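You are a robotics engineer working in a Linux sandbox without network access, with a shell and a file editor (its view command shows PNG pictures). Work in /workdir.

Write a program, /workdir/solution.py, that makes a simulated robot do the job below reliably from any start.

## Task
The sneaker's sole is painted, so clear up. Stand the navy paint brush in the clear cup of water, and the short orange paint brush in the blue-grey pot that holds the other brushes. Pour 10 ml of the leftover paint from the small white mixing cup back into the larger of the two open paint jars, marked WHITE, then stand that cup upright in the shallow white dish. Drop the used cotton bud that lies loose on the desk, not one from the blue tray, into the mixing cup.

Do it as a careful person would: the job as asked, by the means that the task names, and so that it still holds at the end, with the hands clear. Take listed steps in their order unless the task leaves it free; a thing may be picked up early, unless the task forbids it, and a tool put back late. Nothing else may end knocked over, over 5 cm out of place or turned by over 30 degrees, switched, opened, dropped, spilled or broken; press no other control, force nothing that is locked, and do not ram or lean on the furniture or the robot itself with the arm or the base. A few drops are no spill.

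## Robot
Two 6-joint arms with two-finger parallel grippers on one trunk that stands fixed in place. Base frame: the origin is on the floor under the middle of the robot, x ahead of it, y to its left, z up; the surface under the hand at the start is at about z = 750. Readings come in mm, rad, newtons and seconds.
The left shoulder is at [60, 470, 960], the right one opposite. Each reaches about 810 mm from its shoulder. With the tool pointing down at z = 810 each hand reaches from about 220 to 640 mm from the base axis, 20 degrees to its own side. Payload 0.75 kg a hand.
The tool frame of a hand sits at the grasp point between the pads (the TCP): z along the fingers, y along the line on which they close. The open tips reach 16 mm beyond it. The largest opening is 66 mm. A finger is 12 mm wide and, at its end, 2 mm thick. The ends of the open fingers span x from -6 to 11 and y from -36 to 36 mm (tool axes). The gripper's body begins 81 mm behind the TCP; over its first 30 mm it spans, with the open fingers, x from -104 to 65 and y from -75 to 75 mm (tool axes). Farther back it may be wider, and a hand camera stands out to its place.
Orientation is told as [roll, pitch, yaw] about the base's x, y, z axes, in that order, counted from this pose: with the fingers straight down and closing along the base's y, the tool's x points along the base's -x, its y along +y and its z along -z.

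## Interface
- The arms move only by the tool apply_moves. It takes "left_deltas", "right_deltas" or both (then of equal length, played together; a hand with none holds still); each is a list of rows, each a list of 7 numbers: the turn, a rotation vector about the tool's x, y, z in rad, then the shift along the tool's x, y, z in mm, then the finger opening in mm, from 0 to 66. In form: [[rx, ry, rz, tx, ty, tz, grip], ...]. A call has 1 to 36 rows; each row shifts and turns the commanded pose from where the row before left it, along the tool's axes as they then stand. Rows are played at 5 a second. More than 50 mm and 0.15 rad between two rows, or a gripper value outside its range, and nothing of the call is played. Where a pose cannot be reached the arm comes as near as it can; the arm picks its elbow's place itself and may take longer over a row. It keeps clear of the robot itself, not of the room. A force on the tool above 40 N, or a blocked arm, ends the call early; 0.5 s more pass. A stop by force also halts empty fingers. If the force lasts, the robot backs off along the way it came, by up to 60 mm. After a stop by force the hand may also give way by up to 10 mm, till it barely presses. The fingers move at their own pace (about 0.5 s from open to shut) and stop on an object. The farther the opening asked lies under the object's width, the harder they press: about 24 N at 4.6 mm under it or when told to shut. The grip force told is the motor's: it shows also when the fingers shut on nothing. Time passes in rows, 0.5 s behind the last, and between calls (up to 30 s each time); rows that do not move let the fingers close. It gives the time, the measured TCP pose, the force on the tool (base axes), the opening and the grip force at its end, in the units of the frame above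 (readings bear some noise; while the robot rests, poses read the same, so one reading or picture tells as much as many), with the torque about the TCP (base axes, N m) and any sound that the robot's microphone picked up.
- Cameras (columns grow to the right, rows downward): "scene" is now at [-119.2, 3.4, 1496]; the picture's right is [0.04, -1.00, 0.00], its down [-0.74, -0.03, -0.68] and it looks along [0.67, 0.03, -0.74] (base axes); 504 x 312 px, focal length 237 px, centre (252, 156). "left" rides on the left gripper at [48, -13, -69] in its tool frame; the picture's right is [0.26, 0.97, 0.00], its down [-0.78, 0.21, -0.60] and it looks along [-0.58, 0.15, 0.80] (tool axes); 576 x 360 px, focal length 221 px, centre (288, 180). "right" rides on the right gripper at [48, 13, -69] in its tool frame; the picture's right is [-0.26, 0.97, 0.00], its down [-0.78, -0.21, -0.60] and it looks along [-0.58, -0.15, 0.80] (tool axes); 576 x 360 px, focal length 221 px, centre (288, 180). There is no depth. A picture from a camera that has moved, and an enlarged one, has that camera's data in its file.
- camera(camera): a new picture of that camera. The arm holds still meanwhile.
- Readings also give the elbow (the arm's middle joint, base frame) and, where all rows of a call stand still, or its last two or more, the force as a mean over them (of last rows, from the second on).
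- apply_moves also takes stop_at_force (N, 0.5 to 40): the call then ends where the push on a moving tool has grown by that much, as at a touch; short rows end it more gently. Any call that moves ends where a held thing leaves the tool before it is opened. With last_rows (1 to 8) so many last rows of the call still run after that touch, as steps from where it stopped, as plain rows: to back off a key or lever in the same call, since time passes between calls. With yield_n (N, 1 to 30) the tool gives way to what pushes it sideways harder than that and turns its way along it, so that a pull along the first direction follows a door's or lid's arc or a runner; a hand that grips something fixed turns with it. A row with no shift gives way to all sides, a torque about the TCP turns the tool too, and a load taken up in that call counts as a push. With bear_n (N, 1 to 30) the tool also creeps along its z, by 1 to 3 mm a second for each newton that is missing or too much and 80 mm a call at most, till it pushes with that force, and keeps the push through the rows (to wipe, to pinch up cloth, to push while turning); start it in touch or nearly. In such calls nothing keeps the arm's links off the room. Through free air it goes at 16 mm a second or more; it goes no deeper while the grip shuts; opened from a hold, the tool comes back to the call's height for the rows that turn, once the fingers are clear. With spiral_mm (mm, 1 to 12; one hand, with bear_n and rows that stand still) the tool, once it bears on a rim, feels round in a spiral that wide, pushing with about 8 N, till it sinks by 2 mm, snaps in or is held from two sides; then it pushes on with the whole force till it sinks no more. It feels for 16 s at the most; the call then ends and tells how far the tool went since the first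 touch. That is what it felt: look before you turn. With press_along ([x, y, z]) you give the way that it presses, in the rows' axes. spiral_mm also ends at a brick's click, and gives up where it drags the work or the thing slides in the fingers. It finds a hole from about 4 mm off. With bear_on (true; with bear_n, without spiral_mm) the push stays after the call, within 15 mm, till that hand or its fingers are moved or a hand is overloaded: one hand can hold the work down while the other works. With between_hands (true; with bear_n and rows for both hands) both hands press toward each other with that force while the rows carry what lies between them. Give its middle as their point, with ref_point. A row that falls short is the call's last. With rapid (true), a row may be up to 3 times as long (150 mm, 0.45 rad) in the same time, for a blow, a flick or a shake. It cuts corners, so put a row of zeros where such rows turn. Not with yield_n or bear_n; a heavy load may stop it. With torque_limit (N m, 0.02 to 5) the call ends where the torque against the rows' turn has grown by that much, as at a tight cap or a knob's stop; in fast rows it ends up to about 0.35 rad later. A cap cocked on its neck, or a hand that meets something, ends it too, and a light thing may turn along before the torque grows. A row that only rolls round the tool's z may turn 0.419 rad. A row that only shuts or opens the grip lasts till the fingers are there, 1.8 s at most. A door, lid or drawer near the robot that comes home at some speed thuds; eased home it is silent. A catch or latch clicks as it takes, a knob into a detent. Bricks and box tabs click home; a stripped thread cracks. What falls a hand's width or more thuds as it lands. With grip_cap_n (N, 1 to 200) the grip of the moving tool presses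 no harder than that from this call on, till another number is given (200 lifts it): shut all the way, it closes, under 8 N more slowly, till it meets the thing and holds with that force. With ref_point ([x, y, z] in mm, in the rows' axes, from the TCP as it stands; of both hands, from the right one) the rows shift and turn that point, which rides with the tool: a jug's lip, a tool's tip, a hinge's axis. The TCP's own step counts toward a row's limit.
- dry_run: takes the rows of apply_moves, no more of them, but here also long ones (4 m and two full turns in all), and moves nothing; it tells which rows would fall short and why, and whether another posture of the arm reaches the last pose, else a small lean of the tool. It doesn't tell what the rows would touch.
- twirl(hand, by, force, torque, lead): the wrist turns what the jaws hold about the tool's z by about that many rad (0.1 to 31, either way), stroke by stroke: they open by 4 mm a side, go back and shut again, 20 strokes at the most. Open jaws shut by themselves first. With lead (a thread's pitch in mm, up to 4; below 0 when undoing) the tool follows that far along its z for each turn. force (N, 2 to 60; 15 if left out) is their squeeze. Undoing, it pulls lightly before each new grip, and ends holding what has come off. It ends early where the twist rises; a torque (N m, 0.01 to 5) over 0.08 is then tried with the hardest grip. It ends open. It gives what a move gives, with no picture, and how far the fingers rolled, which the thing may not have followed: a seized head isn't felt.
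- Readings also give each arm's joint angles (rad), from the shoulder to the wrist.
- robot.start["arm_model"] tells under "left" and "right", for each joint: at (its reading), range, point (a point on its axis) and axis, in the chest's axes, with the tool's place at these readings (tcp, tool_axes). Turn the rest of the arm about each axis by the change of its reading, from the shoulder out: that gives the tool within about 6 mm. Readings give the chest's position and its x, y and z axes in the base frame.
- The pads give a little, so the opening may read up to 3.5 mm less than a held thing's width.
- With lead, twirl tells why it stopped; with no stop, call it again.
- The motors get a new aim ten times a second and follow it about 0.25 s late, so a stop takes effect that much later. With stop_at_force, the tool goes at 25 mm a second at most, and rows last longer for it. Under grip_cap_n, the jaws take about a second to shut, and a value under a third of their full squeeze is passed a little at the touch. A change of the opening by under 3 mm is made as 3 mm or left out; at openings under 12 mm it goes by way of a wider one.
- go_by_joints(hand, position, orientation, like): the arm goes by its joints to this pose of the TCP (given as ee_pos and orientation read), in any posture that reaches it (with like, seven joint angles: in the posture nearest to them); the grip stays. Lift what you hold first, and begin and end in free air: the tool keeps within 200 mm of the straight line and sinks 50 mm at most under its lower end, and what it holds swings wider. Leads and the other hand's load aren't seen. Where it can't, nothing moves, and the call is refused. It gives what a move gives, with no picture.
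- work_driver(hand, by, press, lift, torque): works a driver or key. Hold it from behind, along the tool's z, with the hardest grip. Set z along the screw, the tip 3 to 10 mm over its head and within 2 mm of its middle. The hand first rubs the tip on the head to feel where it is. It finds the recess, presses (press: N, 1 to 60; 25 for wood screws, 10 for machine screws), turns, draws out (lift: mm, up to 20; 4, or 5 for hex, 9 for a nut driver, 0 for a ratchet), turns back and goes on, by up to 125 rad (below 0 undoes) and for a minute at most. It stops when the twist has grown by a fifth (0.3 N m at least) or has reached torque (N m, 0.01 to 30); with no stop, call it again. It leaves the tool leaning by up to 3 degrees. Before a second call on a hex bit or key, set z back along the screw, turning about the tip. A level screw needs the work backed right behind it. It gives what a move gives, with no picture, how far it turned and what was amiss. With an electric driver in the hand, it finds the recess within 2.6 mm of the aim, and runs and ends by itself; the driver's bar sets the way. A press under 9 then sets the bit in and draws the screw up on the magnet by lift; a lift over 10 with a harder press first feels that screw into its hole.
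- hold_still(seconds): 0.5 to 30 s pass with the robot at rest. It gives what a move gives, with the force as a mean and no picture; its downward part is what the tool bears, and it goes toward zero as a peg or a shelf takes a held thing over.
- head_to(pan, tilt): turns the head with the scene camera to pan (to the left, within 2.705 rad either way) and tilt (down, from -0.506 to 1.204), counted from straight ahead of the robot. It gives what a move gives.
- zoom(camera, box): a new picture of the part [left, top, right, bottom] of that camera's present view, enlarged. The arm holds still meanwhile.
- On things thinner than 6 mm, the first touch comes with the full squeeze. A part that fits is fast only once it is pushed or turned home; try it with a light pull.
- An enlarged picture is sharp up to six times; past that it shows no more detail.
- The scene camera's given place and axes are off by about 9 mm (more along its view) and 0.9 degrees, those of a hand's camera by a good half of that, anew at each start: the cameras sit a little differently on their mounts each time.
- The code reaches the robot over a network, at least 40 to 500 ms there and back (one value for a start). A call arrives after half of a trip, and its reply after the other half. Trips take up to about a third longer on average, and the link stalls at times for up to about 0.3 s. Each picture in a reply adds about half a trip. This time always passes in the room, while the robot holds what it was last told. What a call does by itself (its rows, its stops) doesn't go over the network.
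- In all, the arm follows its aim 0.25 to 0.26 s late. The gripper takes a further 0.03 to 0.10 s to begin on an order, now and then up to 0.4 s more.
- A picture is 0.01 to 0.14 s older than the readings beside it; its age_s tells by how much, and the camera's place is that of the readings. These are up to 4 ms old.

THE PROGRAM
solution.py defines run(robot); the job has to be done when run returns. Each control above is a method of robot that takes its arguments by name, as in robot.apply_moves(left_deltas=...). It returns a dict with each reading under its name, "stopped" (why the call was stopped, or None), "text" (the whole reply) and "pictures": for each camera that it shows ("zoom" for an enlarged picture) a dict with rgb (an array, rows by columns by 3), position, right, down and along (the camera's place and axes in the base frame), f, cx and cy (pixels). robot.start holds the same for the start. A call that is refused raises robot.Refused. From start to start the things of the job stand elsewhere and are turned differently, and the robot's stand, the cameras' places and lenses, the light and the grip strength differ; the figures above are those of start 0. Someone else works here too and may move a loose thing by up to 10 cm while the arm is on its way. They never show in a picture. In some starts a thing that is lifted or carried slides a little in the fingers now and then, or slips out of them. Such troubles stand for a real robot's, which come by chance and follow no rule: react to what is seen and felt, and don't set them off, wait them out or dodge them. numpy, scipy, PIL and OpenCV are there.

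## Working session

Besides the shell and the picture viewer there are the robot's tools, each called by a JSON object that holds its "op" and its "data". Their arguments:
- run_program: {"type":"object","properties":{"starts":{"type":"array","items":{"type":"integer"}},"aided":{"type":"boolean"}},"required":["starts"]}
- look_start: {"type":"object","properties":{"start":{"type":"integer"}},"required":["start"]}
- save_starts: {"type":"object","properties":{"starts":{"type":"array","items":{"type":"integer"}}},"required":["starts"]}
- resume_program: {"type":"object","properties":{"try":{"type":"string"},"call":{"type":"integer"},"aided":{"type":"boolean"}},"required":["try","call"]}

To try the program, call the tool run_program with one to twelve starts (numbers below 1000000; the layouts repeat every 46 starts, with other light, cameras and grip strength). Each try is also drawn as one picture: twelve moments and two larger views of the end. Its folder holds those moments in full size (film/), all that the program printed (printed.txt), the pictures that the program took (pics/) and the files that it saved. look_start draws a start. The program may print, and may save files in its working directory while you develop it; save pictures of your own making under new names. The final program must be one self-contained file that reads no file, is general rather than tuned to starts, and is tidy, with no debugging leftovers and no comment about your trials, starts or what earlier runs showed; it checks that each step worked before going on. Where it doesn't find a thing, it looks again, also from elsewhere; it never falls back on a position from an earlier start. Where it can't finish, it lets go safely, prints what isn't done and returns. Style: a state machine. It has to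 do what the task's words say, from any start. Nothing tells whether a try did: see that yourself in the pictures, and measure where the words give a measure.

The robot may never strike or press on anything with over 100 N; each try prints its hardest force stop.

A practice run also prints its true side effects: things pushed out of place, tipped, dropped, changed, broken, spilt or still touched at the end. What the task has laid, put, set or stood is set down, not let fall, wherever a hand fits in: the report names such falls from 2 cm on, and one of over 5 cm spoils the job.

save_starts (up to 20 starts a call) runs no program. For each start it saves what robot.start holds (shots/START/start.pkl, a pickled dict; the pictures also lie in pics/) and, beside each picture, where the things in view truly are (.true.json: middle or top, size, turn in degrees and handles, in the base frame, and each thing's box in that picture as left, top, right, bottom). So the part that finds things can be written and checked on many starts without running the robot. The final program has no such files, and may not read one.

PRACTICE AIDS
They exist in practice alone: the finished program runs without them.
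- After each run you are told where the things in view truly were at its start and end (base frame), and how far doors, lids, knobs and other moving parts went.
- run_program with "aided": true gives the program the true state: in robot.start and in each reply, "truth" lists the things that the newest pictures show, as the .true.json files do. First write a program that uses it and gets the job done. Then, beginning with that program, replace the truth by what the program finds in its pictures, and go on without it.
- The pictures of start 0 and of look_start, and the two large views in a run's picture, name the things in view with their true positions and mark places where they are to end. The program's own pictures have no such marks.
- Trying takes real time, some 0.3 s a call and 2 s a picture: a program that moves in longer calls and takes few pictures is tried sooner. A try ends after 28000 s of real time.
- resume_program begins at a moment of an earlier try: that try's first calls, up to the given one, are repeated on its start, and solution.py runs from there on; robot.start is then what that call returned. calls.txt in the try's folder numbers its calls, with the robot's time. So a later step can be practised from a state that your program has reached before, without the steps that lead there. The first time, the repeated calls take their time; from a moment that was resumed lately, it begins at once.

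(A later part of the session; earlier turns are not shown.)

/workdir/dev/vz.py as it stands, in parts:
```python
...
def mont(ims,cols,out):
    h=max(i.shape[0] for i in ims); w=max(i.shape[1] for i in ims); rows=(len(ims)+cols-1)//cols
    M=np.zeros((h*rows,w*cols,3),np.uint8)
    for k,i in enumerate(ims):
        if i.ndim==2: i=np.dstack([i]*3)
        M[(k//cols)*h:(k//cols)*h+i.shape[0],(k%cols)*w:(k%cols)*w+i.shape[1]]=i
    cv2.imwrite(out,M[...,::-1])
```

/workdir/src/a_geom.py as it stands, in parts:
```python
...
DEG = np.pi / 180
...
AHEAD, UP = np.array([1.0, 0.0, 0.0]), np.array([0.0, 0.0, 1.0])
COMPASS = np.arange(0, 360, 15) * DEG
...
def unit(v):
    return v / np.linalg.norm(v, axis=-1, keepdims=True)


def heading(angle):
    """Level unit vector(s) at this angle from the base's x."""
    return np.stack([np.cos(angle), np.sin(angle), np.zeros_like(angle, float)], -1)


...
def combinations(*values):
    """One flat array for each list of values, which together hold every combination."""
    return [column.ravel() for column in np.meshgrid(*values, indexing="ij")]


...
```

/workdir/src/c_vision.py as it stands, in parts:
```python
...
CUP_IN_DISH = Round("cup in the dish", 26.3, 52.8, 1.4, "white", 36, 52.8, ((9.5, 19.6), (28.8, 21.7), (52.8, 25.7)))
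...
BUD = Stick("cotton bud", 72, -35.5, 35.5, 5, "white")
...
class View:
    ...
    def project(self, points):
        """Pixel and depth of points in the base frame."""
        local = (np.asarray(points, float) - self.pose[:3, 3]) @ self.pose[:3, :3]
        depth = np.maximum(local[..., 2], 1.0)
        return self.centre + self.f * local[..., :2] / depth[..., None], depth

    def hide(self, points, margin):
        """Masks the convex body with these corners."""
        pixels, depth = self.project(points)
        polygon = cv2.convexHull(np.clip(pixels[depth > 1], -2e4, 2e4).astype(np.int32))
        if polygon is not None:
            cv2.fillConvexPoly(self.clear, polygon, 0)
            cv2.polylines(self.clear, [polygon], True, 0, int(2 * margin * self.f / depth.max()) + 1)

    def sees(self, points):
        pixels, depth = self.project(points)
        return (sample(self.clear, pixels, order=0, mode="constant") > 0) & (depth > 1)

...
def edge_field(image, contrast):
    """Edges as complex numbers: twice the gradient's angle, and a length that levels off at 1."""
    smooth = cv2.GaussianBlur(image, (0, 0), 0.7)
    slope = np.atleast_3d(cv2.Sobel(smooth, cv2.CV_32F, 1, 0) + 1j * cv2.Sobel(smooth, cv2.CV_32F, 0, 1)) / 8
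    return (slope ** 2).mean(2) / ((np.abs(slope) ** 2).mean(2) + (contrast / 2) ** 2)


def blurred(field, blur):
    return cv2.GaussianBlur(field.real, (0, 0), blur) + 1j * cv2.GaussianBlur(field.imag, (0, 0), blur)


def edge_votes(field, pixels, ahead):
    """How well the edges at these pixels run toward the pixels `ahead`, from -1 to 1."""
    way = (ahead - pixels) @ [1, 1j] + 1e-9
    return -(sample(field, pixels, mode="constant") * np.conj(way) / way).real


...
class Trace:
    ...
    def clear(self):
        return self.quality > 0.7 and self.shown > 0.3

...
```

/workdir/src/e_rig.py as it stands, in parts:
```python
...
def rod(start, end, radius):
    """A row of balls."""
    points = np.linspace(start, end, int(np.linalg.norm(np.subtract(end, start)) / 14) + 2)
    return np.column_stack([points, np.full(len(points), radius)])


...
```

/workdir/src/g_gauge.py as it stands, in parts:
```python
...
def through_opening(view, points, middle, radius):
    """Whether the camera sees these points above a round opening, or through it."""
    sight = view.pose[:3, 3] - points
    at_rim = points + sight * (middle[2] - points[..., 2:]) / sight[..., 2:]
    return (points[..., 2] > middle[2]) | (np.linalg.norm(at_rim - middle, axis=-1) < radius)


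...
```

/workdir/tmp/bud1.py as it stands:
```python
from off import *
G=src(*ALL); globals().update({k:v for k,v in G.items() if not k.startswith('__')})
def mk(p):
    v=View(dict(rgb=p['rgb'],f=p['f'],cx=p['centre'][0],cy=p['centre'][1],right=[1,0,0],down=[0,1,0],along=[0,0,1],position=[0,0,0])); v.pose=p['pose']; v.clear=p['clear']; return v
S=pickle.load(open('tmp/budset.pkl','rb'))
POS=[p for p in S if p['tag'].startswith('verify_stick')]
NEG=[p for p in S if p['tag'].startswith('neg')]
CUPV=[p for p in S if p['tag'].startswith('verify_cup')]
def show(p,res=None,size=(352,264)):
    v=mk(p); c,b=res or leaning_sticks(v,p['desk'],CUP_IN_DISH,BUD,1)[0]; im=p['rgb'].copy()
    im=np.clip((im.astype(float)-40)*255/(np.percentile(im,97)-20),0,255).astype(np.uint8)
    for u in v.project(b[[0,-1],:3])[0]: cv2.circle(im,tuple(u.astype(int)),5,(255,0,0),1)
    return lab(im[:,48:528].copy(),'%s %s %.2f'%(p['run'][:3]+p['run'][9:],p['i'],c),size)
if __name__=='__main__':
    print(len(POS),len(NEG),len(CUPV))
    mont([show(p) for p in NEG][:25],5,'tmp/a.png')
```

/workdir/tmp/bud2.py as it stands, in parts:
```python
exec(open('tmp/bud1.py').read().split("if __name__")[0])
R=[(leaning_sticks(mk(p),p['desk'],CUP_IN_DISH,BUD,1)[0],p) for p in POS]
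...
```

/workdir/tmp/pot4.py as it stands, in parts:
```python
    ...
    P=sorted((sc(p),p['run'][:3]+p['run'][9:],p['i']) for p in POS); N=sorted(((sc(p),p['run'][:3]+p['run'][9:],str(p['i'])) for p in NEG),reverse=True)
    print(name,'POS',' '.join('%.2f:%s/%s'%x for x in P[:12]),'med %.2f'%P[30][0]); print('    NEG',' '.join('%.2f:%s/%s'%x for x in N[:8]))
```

View /workdir/tmp/a.png

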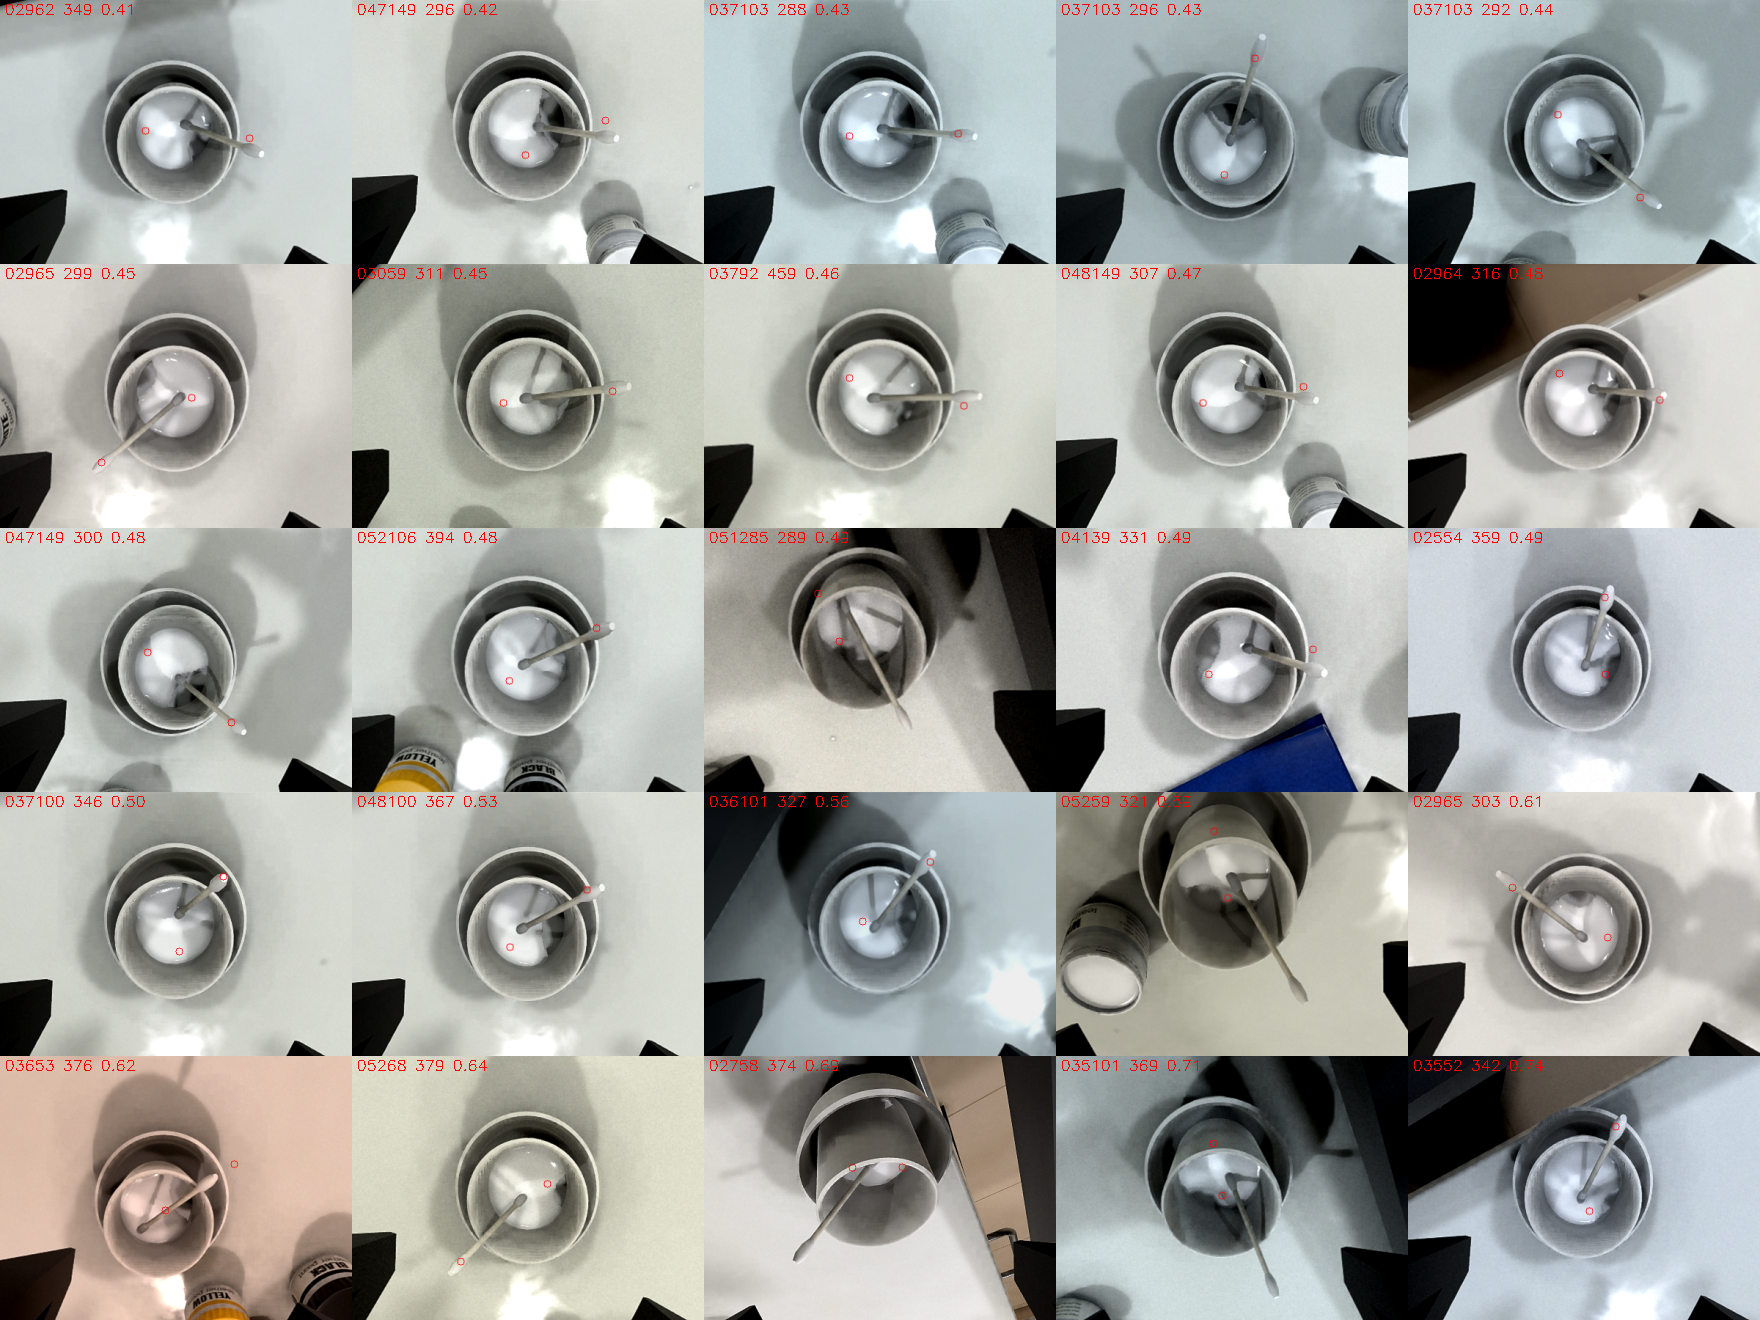

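```bash
cd /workdir && cat > tmp/bud3.py <<'E'
exec(open('tmp/bud1.py').read().split("if __name__")[0])
import time
def bud(view,contrast=.03,blur=1.2,reg=8,vessel=CUP_IN_DISH,thing=BUD):
    (floor, narrow), (rim, wide) = vessel.bore[0], vessel.bore[-1]
    top, back, aside = combinations(np.arange(0, 360, 2) * DEG, np.arange(-8,17,4.), np.arange(-14,15,2.))
    feet = (floor + 3) * UP - back[:, None] * heading(top) + aside[:,None]*heading(top+np.pi/2)
    ways = unit(rim * UP + (wide - 1) * heading(top) - feet)
    along = np.linspace(12, 60, 24)
    points = feet[:, None] + along[:, None] * ways[:, None]
    pixels, depth = view.project(points)
    scale, ahead = view.f / depth, view.project(points + ways[:, None])[0] - pixels + 1e-9
    side = unit(ahead)[..., ::-1] * [1, -1] * (1.2 * scale)[..., None]
    field=blurred(edge_field(view.log,contrast),blur)
    votes=np.minimum(*(edge_votes(field,pixels+w*side,pixels+w*side+ahead) for w in(1,-1))).clip(0)
    seen = view.sees(points) & through_opening(view, points, rim * UP, wide - 2)
    weights = seen * np.linalg.norm(ahead, axis=-1) / scale
    scores=(votes*weights).sum(1)/(weights.sum(1)+reg); i=scores.argmax()
    return scores[i],rod(feet[i],feet[i]+72*ways[i],5)
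if __name__=='__main__':
    kw=eval('dict(%s)'%(sys.argv[1] if len(sys.argv)>1 else ''))
    t=time.time()
    R=sorted([(bud(mk(p),**kw),p) for p in POS],key=lambda x:x[0][0]); N=sorted([(bud(mk(p),**kw),p) for p in NEG+CUPV],key=lambda x:-x[0][0])
    print(kw,time.time()-t); print(np.round([r[0][0] for r in R],2)); print(np.round([r[0][0] for r in N[:25]],2))
    mont([show(p,r) for r,p in R[:15]+N[:10]],5,'tmp/a.png')
E
./py tmp/bud3.py
```

```text
{} 43.58186101913452
[0.11 0.17 0.17 0.2  0.2  0.22 0.23 0.23 0.23 0.24 0.24 0.25 0.25 0.26 0.27 0.27 0.28 0.29 0.29 0.29 0.3  0.3  0.3  0.31 0.32 0.33 0.34 0.34 0.34 0.35 0.35 0.35 0.35 0.35 0.35 0.36 0.36 0.37 0.37
 0.37 0.37 0.37 0.37 0.37 0.38 0.38 0.39 0.39 0.39 0.4  0.4  0.4  0.4  0.41 0.41 0.42 0.42 0.43 0.43 0.44 0.44 0.44 0.45 0.45 0.45 0.46 0.46 0.46 0.47 0.47 0.47 0.48 0.48 0.49 0.49 0.52 0.54]
[0.28 0.26 0.25 0.25 0.25 0.24 0.23 0.23 0.23 0.22 0.22 0.21 0.21 0.21 0.21 0.21 0.21 0.21 0.2  0.2  0.2  0.2  0.2  0.2  0.2 ]
```

View /workdir/tmp/a.png

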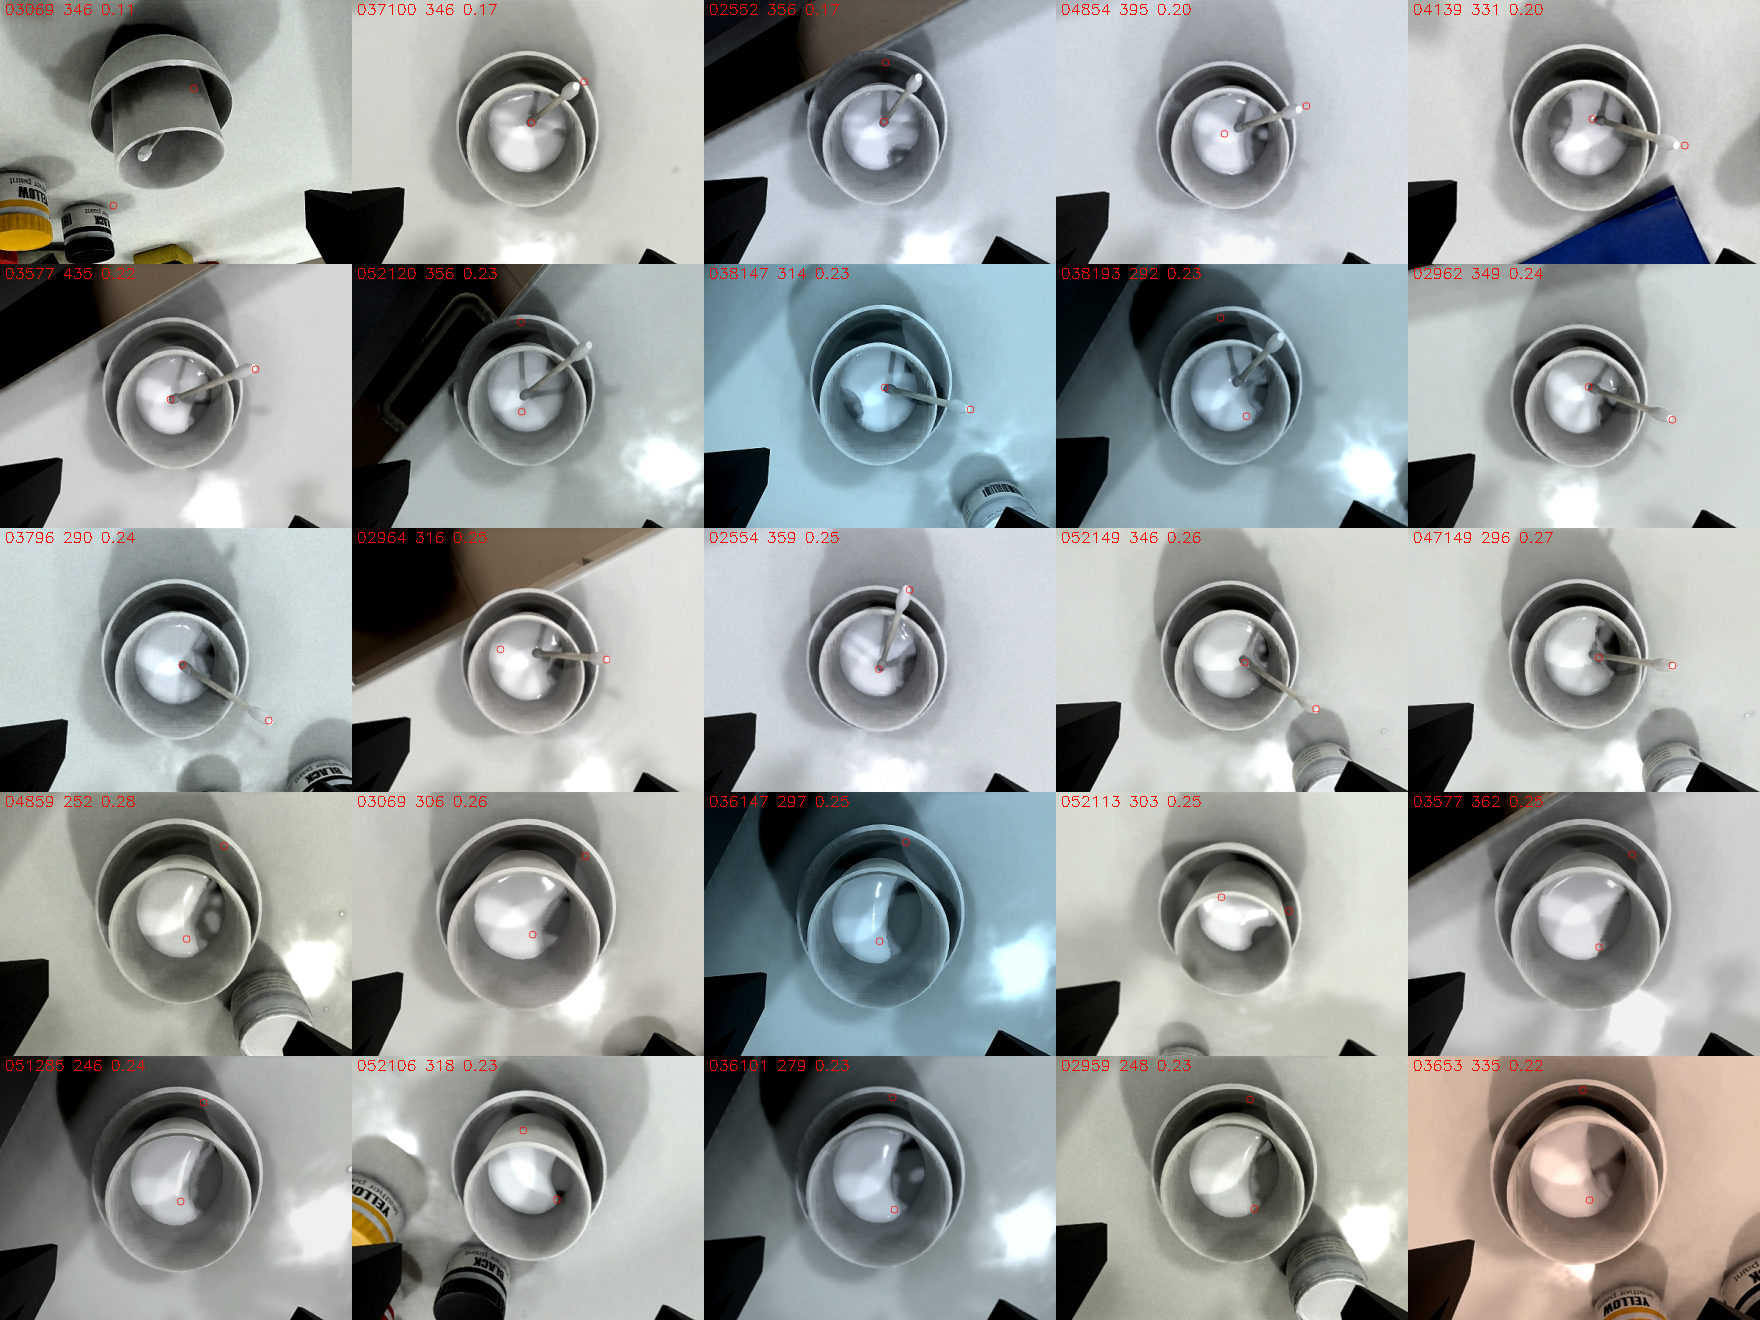

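```bash
cd /workdir && cat > tmp/bud3.py <<'E'
exec(open('tmp/bud1.py').read().split("if __name__")[0])
import time
def bud(view,contrast=.03,blur=1.2,reg=3,mode=0,far=66,vessel=CUP_IN_DISH,thing=BUD):
    (floor, narrow), (rim, wide) = vessel.bore[0], vessel.bore[-1]
    view.clear=view.clear.copy(); view.hide(np.vstack([narrow*heading(COMPASS)+(floor+h)*UP for h in (0,8)]),1)
    top, back, aside = combinations(np.arange(0, 360, 2) * DEG, np.arange(-8,17,6.), np.arange(-14,15,2.))
    feet = (floor + 3) * UP - back[:, None] * heading(top) + aside[:,None]*heading(top+np.pi/2)
    ways = unit(rim * UP + (wide - 1) * heading(top) - feet)
    along = np.linspace(12, far, 28)
    points = feet[:, None] + along[:, None] * ways[:, None]
    pixels, depth = view.project(points)
    scale, ahead = view.f / depth, view.project(points + ways[:, None])[0] - pixels + 1e-9
    side = unit(ahead)[..., ::-1] * [1, -1] * (np.where(along>61,2.1,1.2) * scale)[..., None]
    field=blurred(edge_field(view.log,contrast),blur)
    V=[edge_votes(field,pixels+w*side,pixels+w*side+ahead) for w in(1,-1)]
    votes=[(V[0]+V[1])/2,np.minimum(*V),(V[0]+V[1])/4+np.minimum(*V)/2][mode]
    seen = view.sees(points) & through_opening(view, points, rim * UP, wide - 2)
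    weights = seen * np.linalg.norm(ahead, axis=-1) / scale
    scores=(votes*weights).sum(1)/(weights.sum(1)+reg); i=scores.argmax()
    return scores[i],rod(feet[i],feet[i]+72*ways[i],5)
if __name__=='__main__':
  for a in sys.argv[1:] or ['']:
    kw=eval('dict(%s)'%a)
    t=time.time()
    R=sorted([(bud(mk(p),**kw),p) for p in POS],key=lambda x:x[0][0]); N=sorted([(bud(mk(p),**kw),p) for p in NEG+CUPV],key=lambda x:-x[0][0])
    print(kw,'%.0fs'%(time.time()-t)); print(' POS',np.round([r[0][0] for r in R[:16]],2),'med %.2f'%R[38][0][0]); print(' NEG',np.round([r[0][0] for r in N[:16]],2))
  mont([show(p,r) for r,p in R[:15]+N[:10]],5,'tmp/a.png')
E
./py tmp/bud3.py mode=1 mode=2 mode=0
```

```text
{'mode': 1} 37s
 POS [0.11 0.14 0.18 0.18 0.18 0.19 0.21 0.21 0.22 0.24 0.25 0.25 0.26 0.27 0.27 0.27] med 0.36
 NEG [0.19 0.18 0.18 0.16 0.16 0.15 0.14 0.14 0.12 0.09 0.09 0.08 0.07 0.07 0.07 0.06]
{'mode': 2} 38s
 POS [0.15 0.17 0.21 0.22 0.22 0.23 0.23 0.24 0.25 0.27 0.29 0.29 0.29 0.31 0.31 0.31] med 0.39
 NEG [0.21 0.21 0.21 0.2  0.19 0.17 0.16 0.16 0.16 0.14 0.12 0.11 0.11 0.11 0.11 0.11]
{'mode': 0} 40s
 POS [0.19 0.22 0.25 0.26 0.26 0.27 0.27 0.27 0.28 0.3  0.31 0.32 0.32 0.35 0.35 0.35] med 0.43
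 NEG [0.25 0.25 0.24 0.24 0.23 0.23 0.22 0.21 0.21 0.19 0.19 0.18 0.18 0.16 0.16 0.16]
```

View /workdir/tmp/a.png

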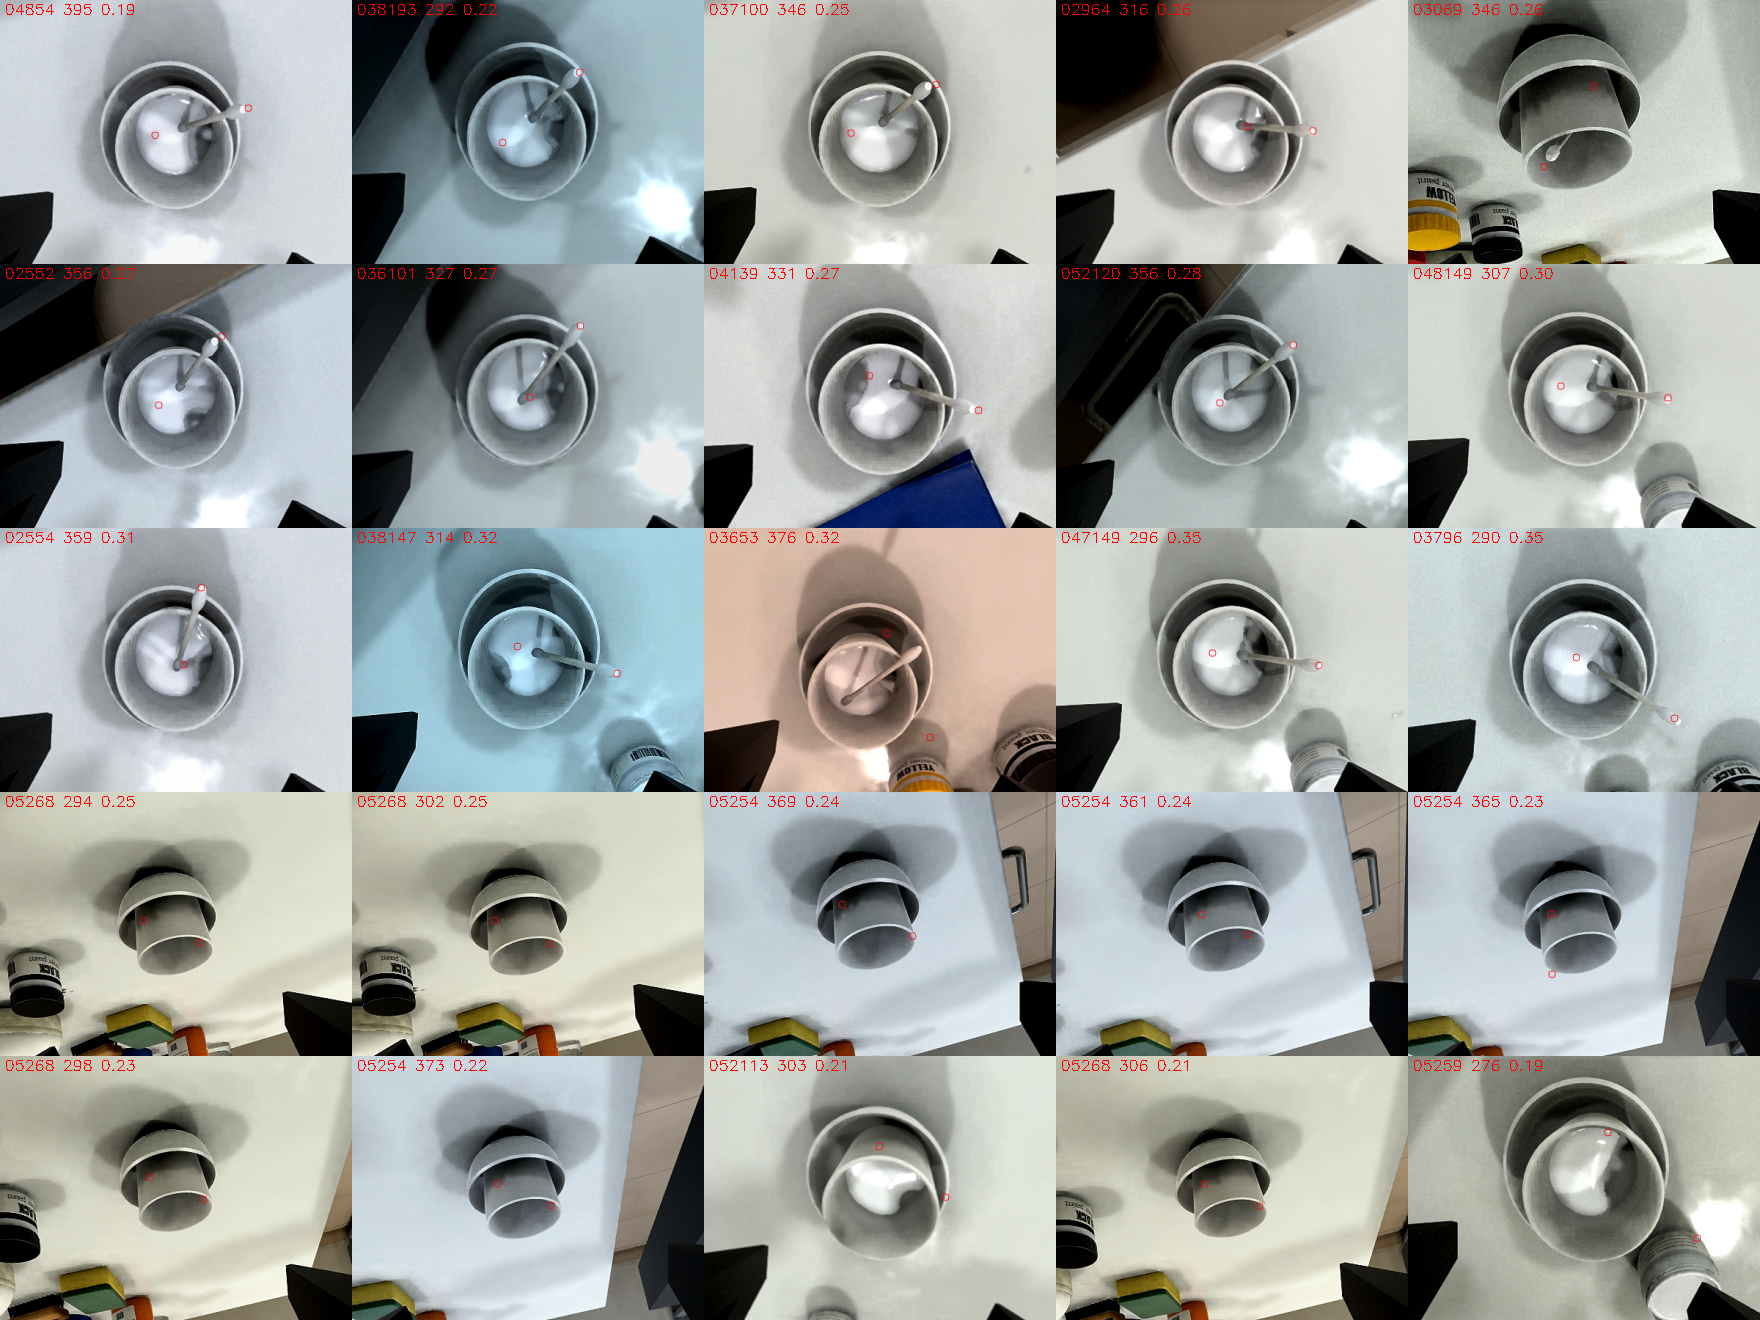

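```bash
cd /workdir && cat > tmp/bud3.py <<'E'
exec(open('tmp/bud1.py').read().split("if __name__")[0])
import time
def bud(view,contrast=.03,blur=1.2,reg=3,mode=0,far=66,pw=1,half=1.2,pos=0,vessel=CUP_IN_DISH,thing=BUD):
    (floor, narrow), (rim, wide) = vessel.bore[0], vessel.bore[-1]
    view.clear=view.clear.copy(); view.hide(np.vstack([narrow*heading(COMPASS)+(floor+h)*UP for h in (0,8)]),1)
    top, back, aside = combinations(np.arange(0, 360, 2) * DEG, (-6,4,14.), np.arange(-14,15,2.))
    feet = (floor + 3) * UP - back[:, None] * heading(top) + aside[:,None]*heading(top+np.pi/2)
    rests=rim * UP + (wide - 1) * heading(top)
    ways = unit(rests - feet)
    along = np.linspace(12, far, 28)
    points = feet[:, None] + along[:, None] * ways[:, None]
    pixels, depth = view.project(points)
    scale, ahead = view.f / depth, view.project(points + ways[:, None])[0] - pixels + 1e-9
    side = unit(ahead)[..., ::-1] * [1, -1] * (np.where(along>61,2.1,half) * scale)[..., None]
    field=blurred(edge_field(view.log,contrast),blur)
    V=[edge_votes(field,pixels+w*side,pixels+w*side+ahead) for w in(1,-1)]
    votes=[(V[0]+V[1])/2,np.minimum(*V),(V[0]+V[1])/4+np.minimum(*V)/2][mode]
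    if pos: votes=votes.clip(0)
    seen = view.sees(points) & through_opening(view, points, rim * UP, wide - 2)
    weights = seen * np.linalg.norm(ahead, axis=-1) / scale
    tang=unit(view.project(rests+heading(top+np.pi/2))[0]-view.project(rests)[0])
    cross=np.abs((unit(side[:,20])*tang).sum(1))
    scores=(votes*weights).sum(1)/(weights.sum(1)+reg)*cross**pw; i=scores.argmax()
    return scores[i],rod(feet[i],feet[i]+72*ways[i],5)
if __name__=='__main__':
  for a in sys.argv[1:] or ['']:
    kw=eval('dict(%s)'%a)
    t=time.time()
    R=sorted([(bud(mk(p),**kw),p) for p in POS],key=lambda x:x[0][0]); N=sorted([(bud(mk(p),**kw),p) for p in NEG+CUPV],key=lambda x:-x[0][0])
    print(kw,'%.0fs'%(time.time()-t)); print(' POS',np.round([r[0][0] for r in R[:16]],2),'med %.2f'%R[38][0][0]); print(' NEG',np.round([r[0][0] for r in N[:16]],2),flush=True)
  mont([show(p,r) for r,p in R[:10]+N[:10]],5,'tmp/a.png')
E
(./py tmp/bud3.py pw=1 pw=2 pw=2,contrast=.02 pw=2,blur=.7 pw=2,pos=1 > tmp/o1.txt &  ./py tmp/bud3.py pw=2,mode=1,pos=1 pw=2,mode=2 pw=2,half=1.4 pw=2,far=60 pw=2,mode=2,blur=.7,pos=1 > tmp/o2.txt; wait); cat tmp/o1.txt tmp/o2.txt
```

```text
{'pw': 1} 25s
 POS [0.16 0.17 0.23 0.24 0.24 0.26 0.26 0.27 0.27 0.27 0.3  0.3  0.3  0.33 0.33 0.33] med 0.43
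 NEG [0.16 0.15 0.14 0.12 0.12 0.12 0.11 0.11 0.11 0.11 0.1  0.1  0.1  0.09 0.09 0.09]
{'pw': 2} 24s
 POS [0.13 0.16 0.18 0.21 0.21 0.25 0.26 0.26 0.26 0.27 0.28 0.3  0.3  0.31 0.32 0.32] med 0.43
 NEG [0.14 0.14 0.12 0.11 0.11 0.1  0.09 0.09 0.09 0.09 0.09 0.07 0.07 0.07 0.06 0.06]
{'pw': 2, 'contrast': 0.02} 24s
 POS [0.13 0.18 0.21 0.23 0.23 0.26 0.27 0.28 0.28 0.28 0.3  0.31 0.31 0.32 0.33 0.34] med 0.46
 NEG [0.16 0.16 0.14 0.13 0.12 0.11 0.11 0.11 0.1  0.1  0.1  0.09 0.09 0.08 0.08 0.08]
{'pw': 2, 'blur': 0.7} 29s
 POS [0.14 0.19 0.2  0.23 0.25 0.27 0.28 0.29 0.3  0.32 0.33 0.33 0.33 0.33 0.35 0.35] med 0.47
 NEG [0.16 0.15 0.14 0.12 0.12 0.12 0.1  0.1  0.1  0.1  0.09 0.09 0.08 0.08 0.08 0.07]
{'pw': 2, 'pos': 1} 27s
 POS [0.16 0.16 0.21 0.23 0.25 0.25 0.26 0.26 0.26 0.27 0.29 0.3  0.3  0.31 0.32 0.32] med 0.43
 NEG [0.2  0.18 0.18 0.17 0.17 0.17 0.16 0.16 0.16 0.15 0.15 0.13 0.13 0.12 0.12 0.12]
{'pw': 2, 'mode': 1, 'pos': 1} 25s
 POS [0.11 0.12 0.16 0.17 0.19 0.2  0.2  0.2  0.21 0.22 0.22 0.23 0.23 0.23 0.24 0.25] med 0.37
 NEG [0.15 0.12 0.11 0.11 0.11 0.11 0.1  0.1  0.1  0.1  0.1  0.09 0.09 0.08 0.07 0.07]
{'pw': 2, 'mode': 2} 24s
 POS [0.08 0.11 0.17 0.17 0.18 0.22 0.22 0.23 0.23 0.24 0.25 0.25 0.25 0.26 0.27 0.28] med 0.39
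 NEG [0.1  0.09 0.09 0.07 0.07 0.06 0.05 0.05 0.05 0.05 0.05 0.05 0.05 0.04 0.04 0.03]
{'pw': 2, 'half': 1.4} 24s
 POS [0.12 0.15 0.18 0.21 0.21 0.23 0.24 0.24 0.25 0.25 0.28 0.28 0.28 0.29 0.3  0.3 ] med 0.41
 NEG [0.13 0.13 0.11 0.11 0.11 0.1  0.09 0.09 0.09 0.09 0.09 0.07 0.07 0.06 0.06 0.06]
{'pw': 2, 'far': 60} 29s
 POS [0.15 0.16 0.18 0.18 0.19 0.21 0.22 0.24 0.24 0.24 0.24 0.25 0.25 0.26 0.27 0.28] med 0.46
 NEG [0.14 0.12 0.11 0.11 0.1  0.08 0.08 0.07 0.07 0.07 0.06 0.06 0.06 0.06 0.06 0.05]
{'pw': 2, 'mode': 2, 'blur': 0.7, 'pos': 1} 32s
 POS [0.15 0.16 0.2  0.21 0.22 0.25 0.26 0.27 0.27 0.27 0.28 0.28 0.29 0.29 0.31 0.31] med 0.43
 NEG [0.17 0.16 0.15 0.15 0.15 0.14 0.14 0.14 0.13 0.13 0.12 0.12 0.11 0.11 0.1  0.1 ]
```

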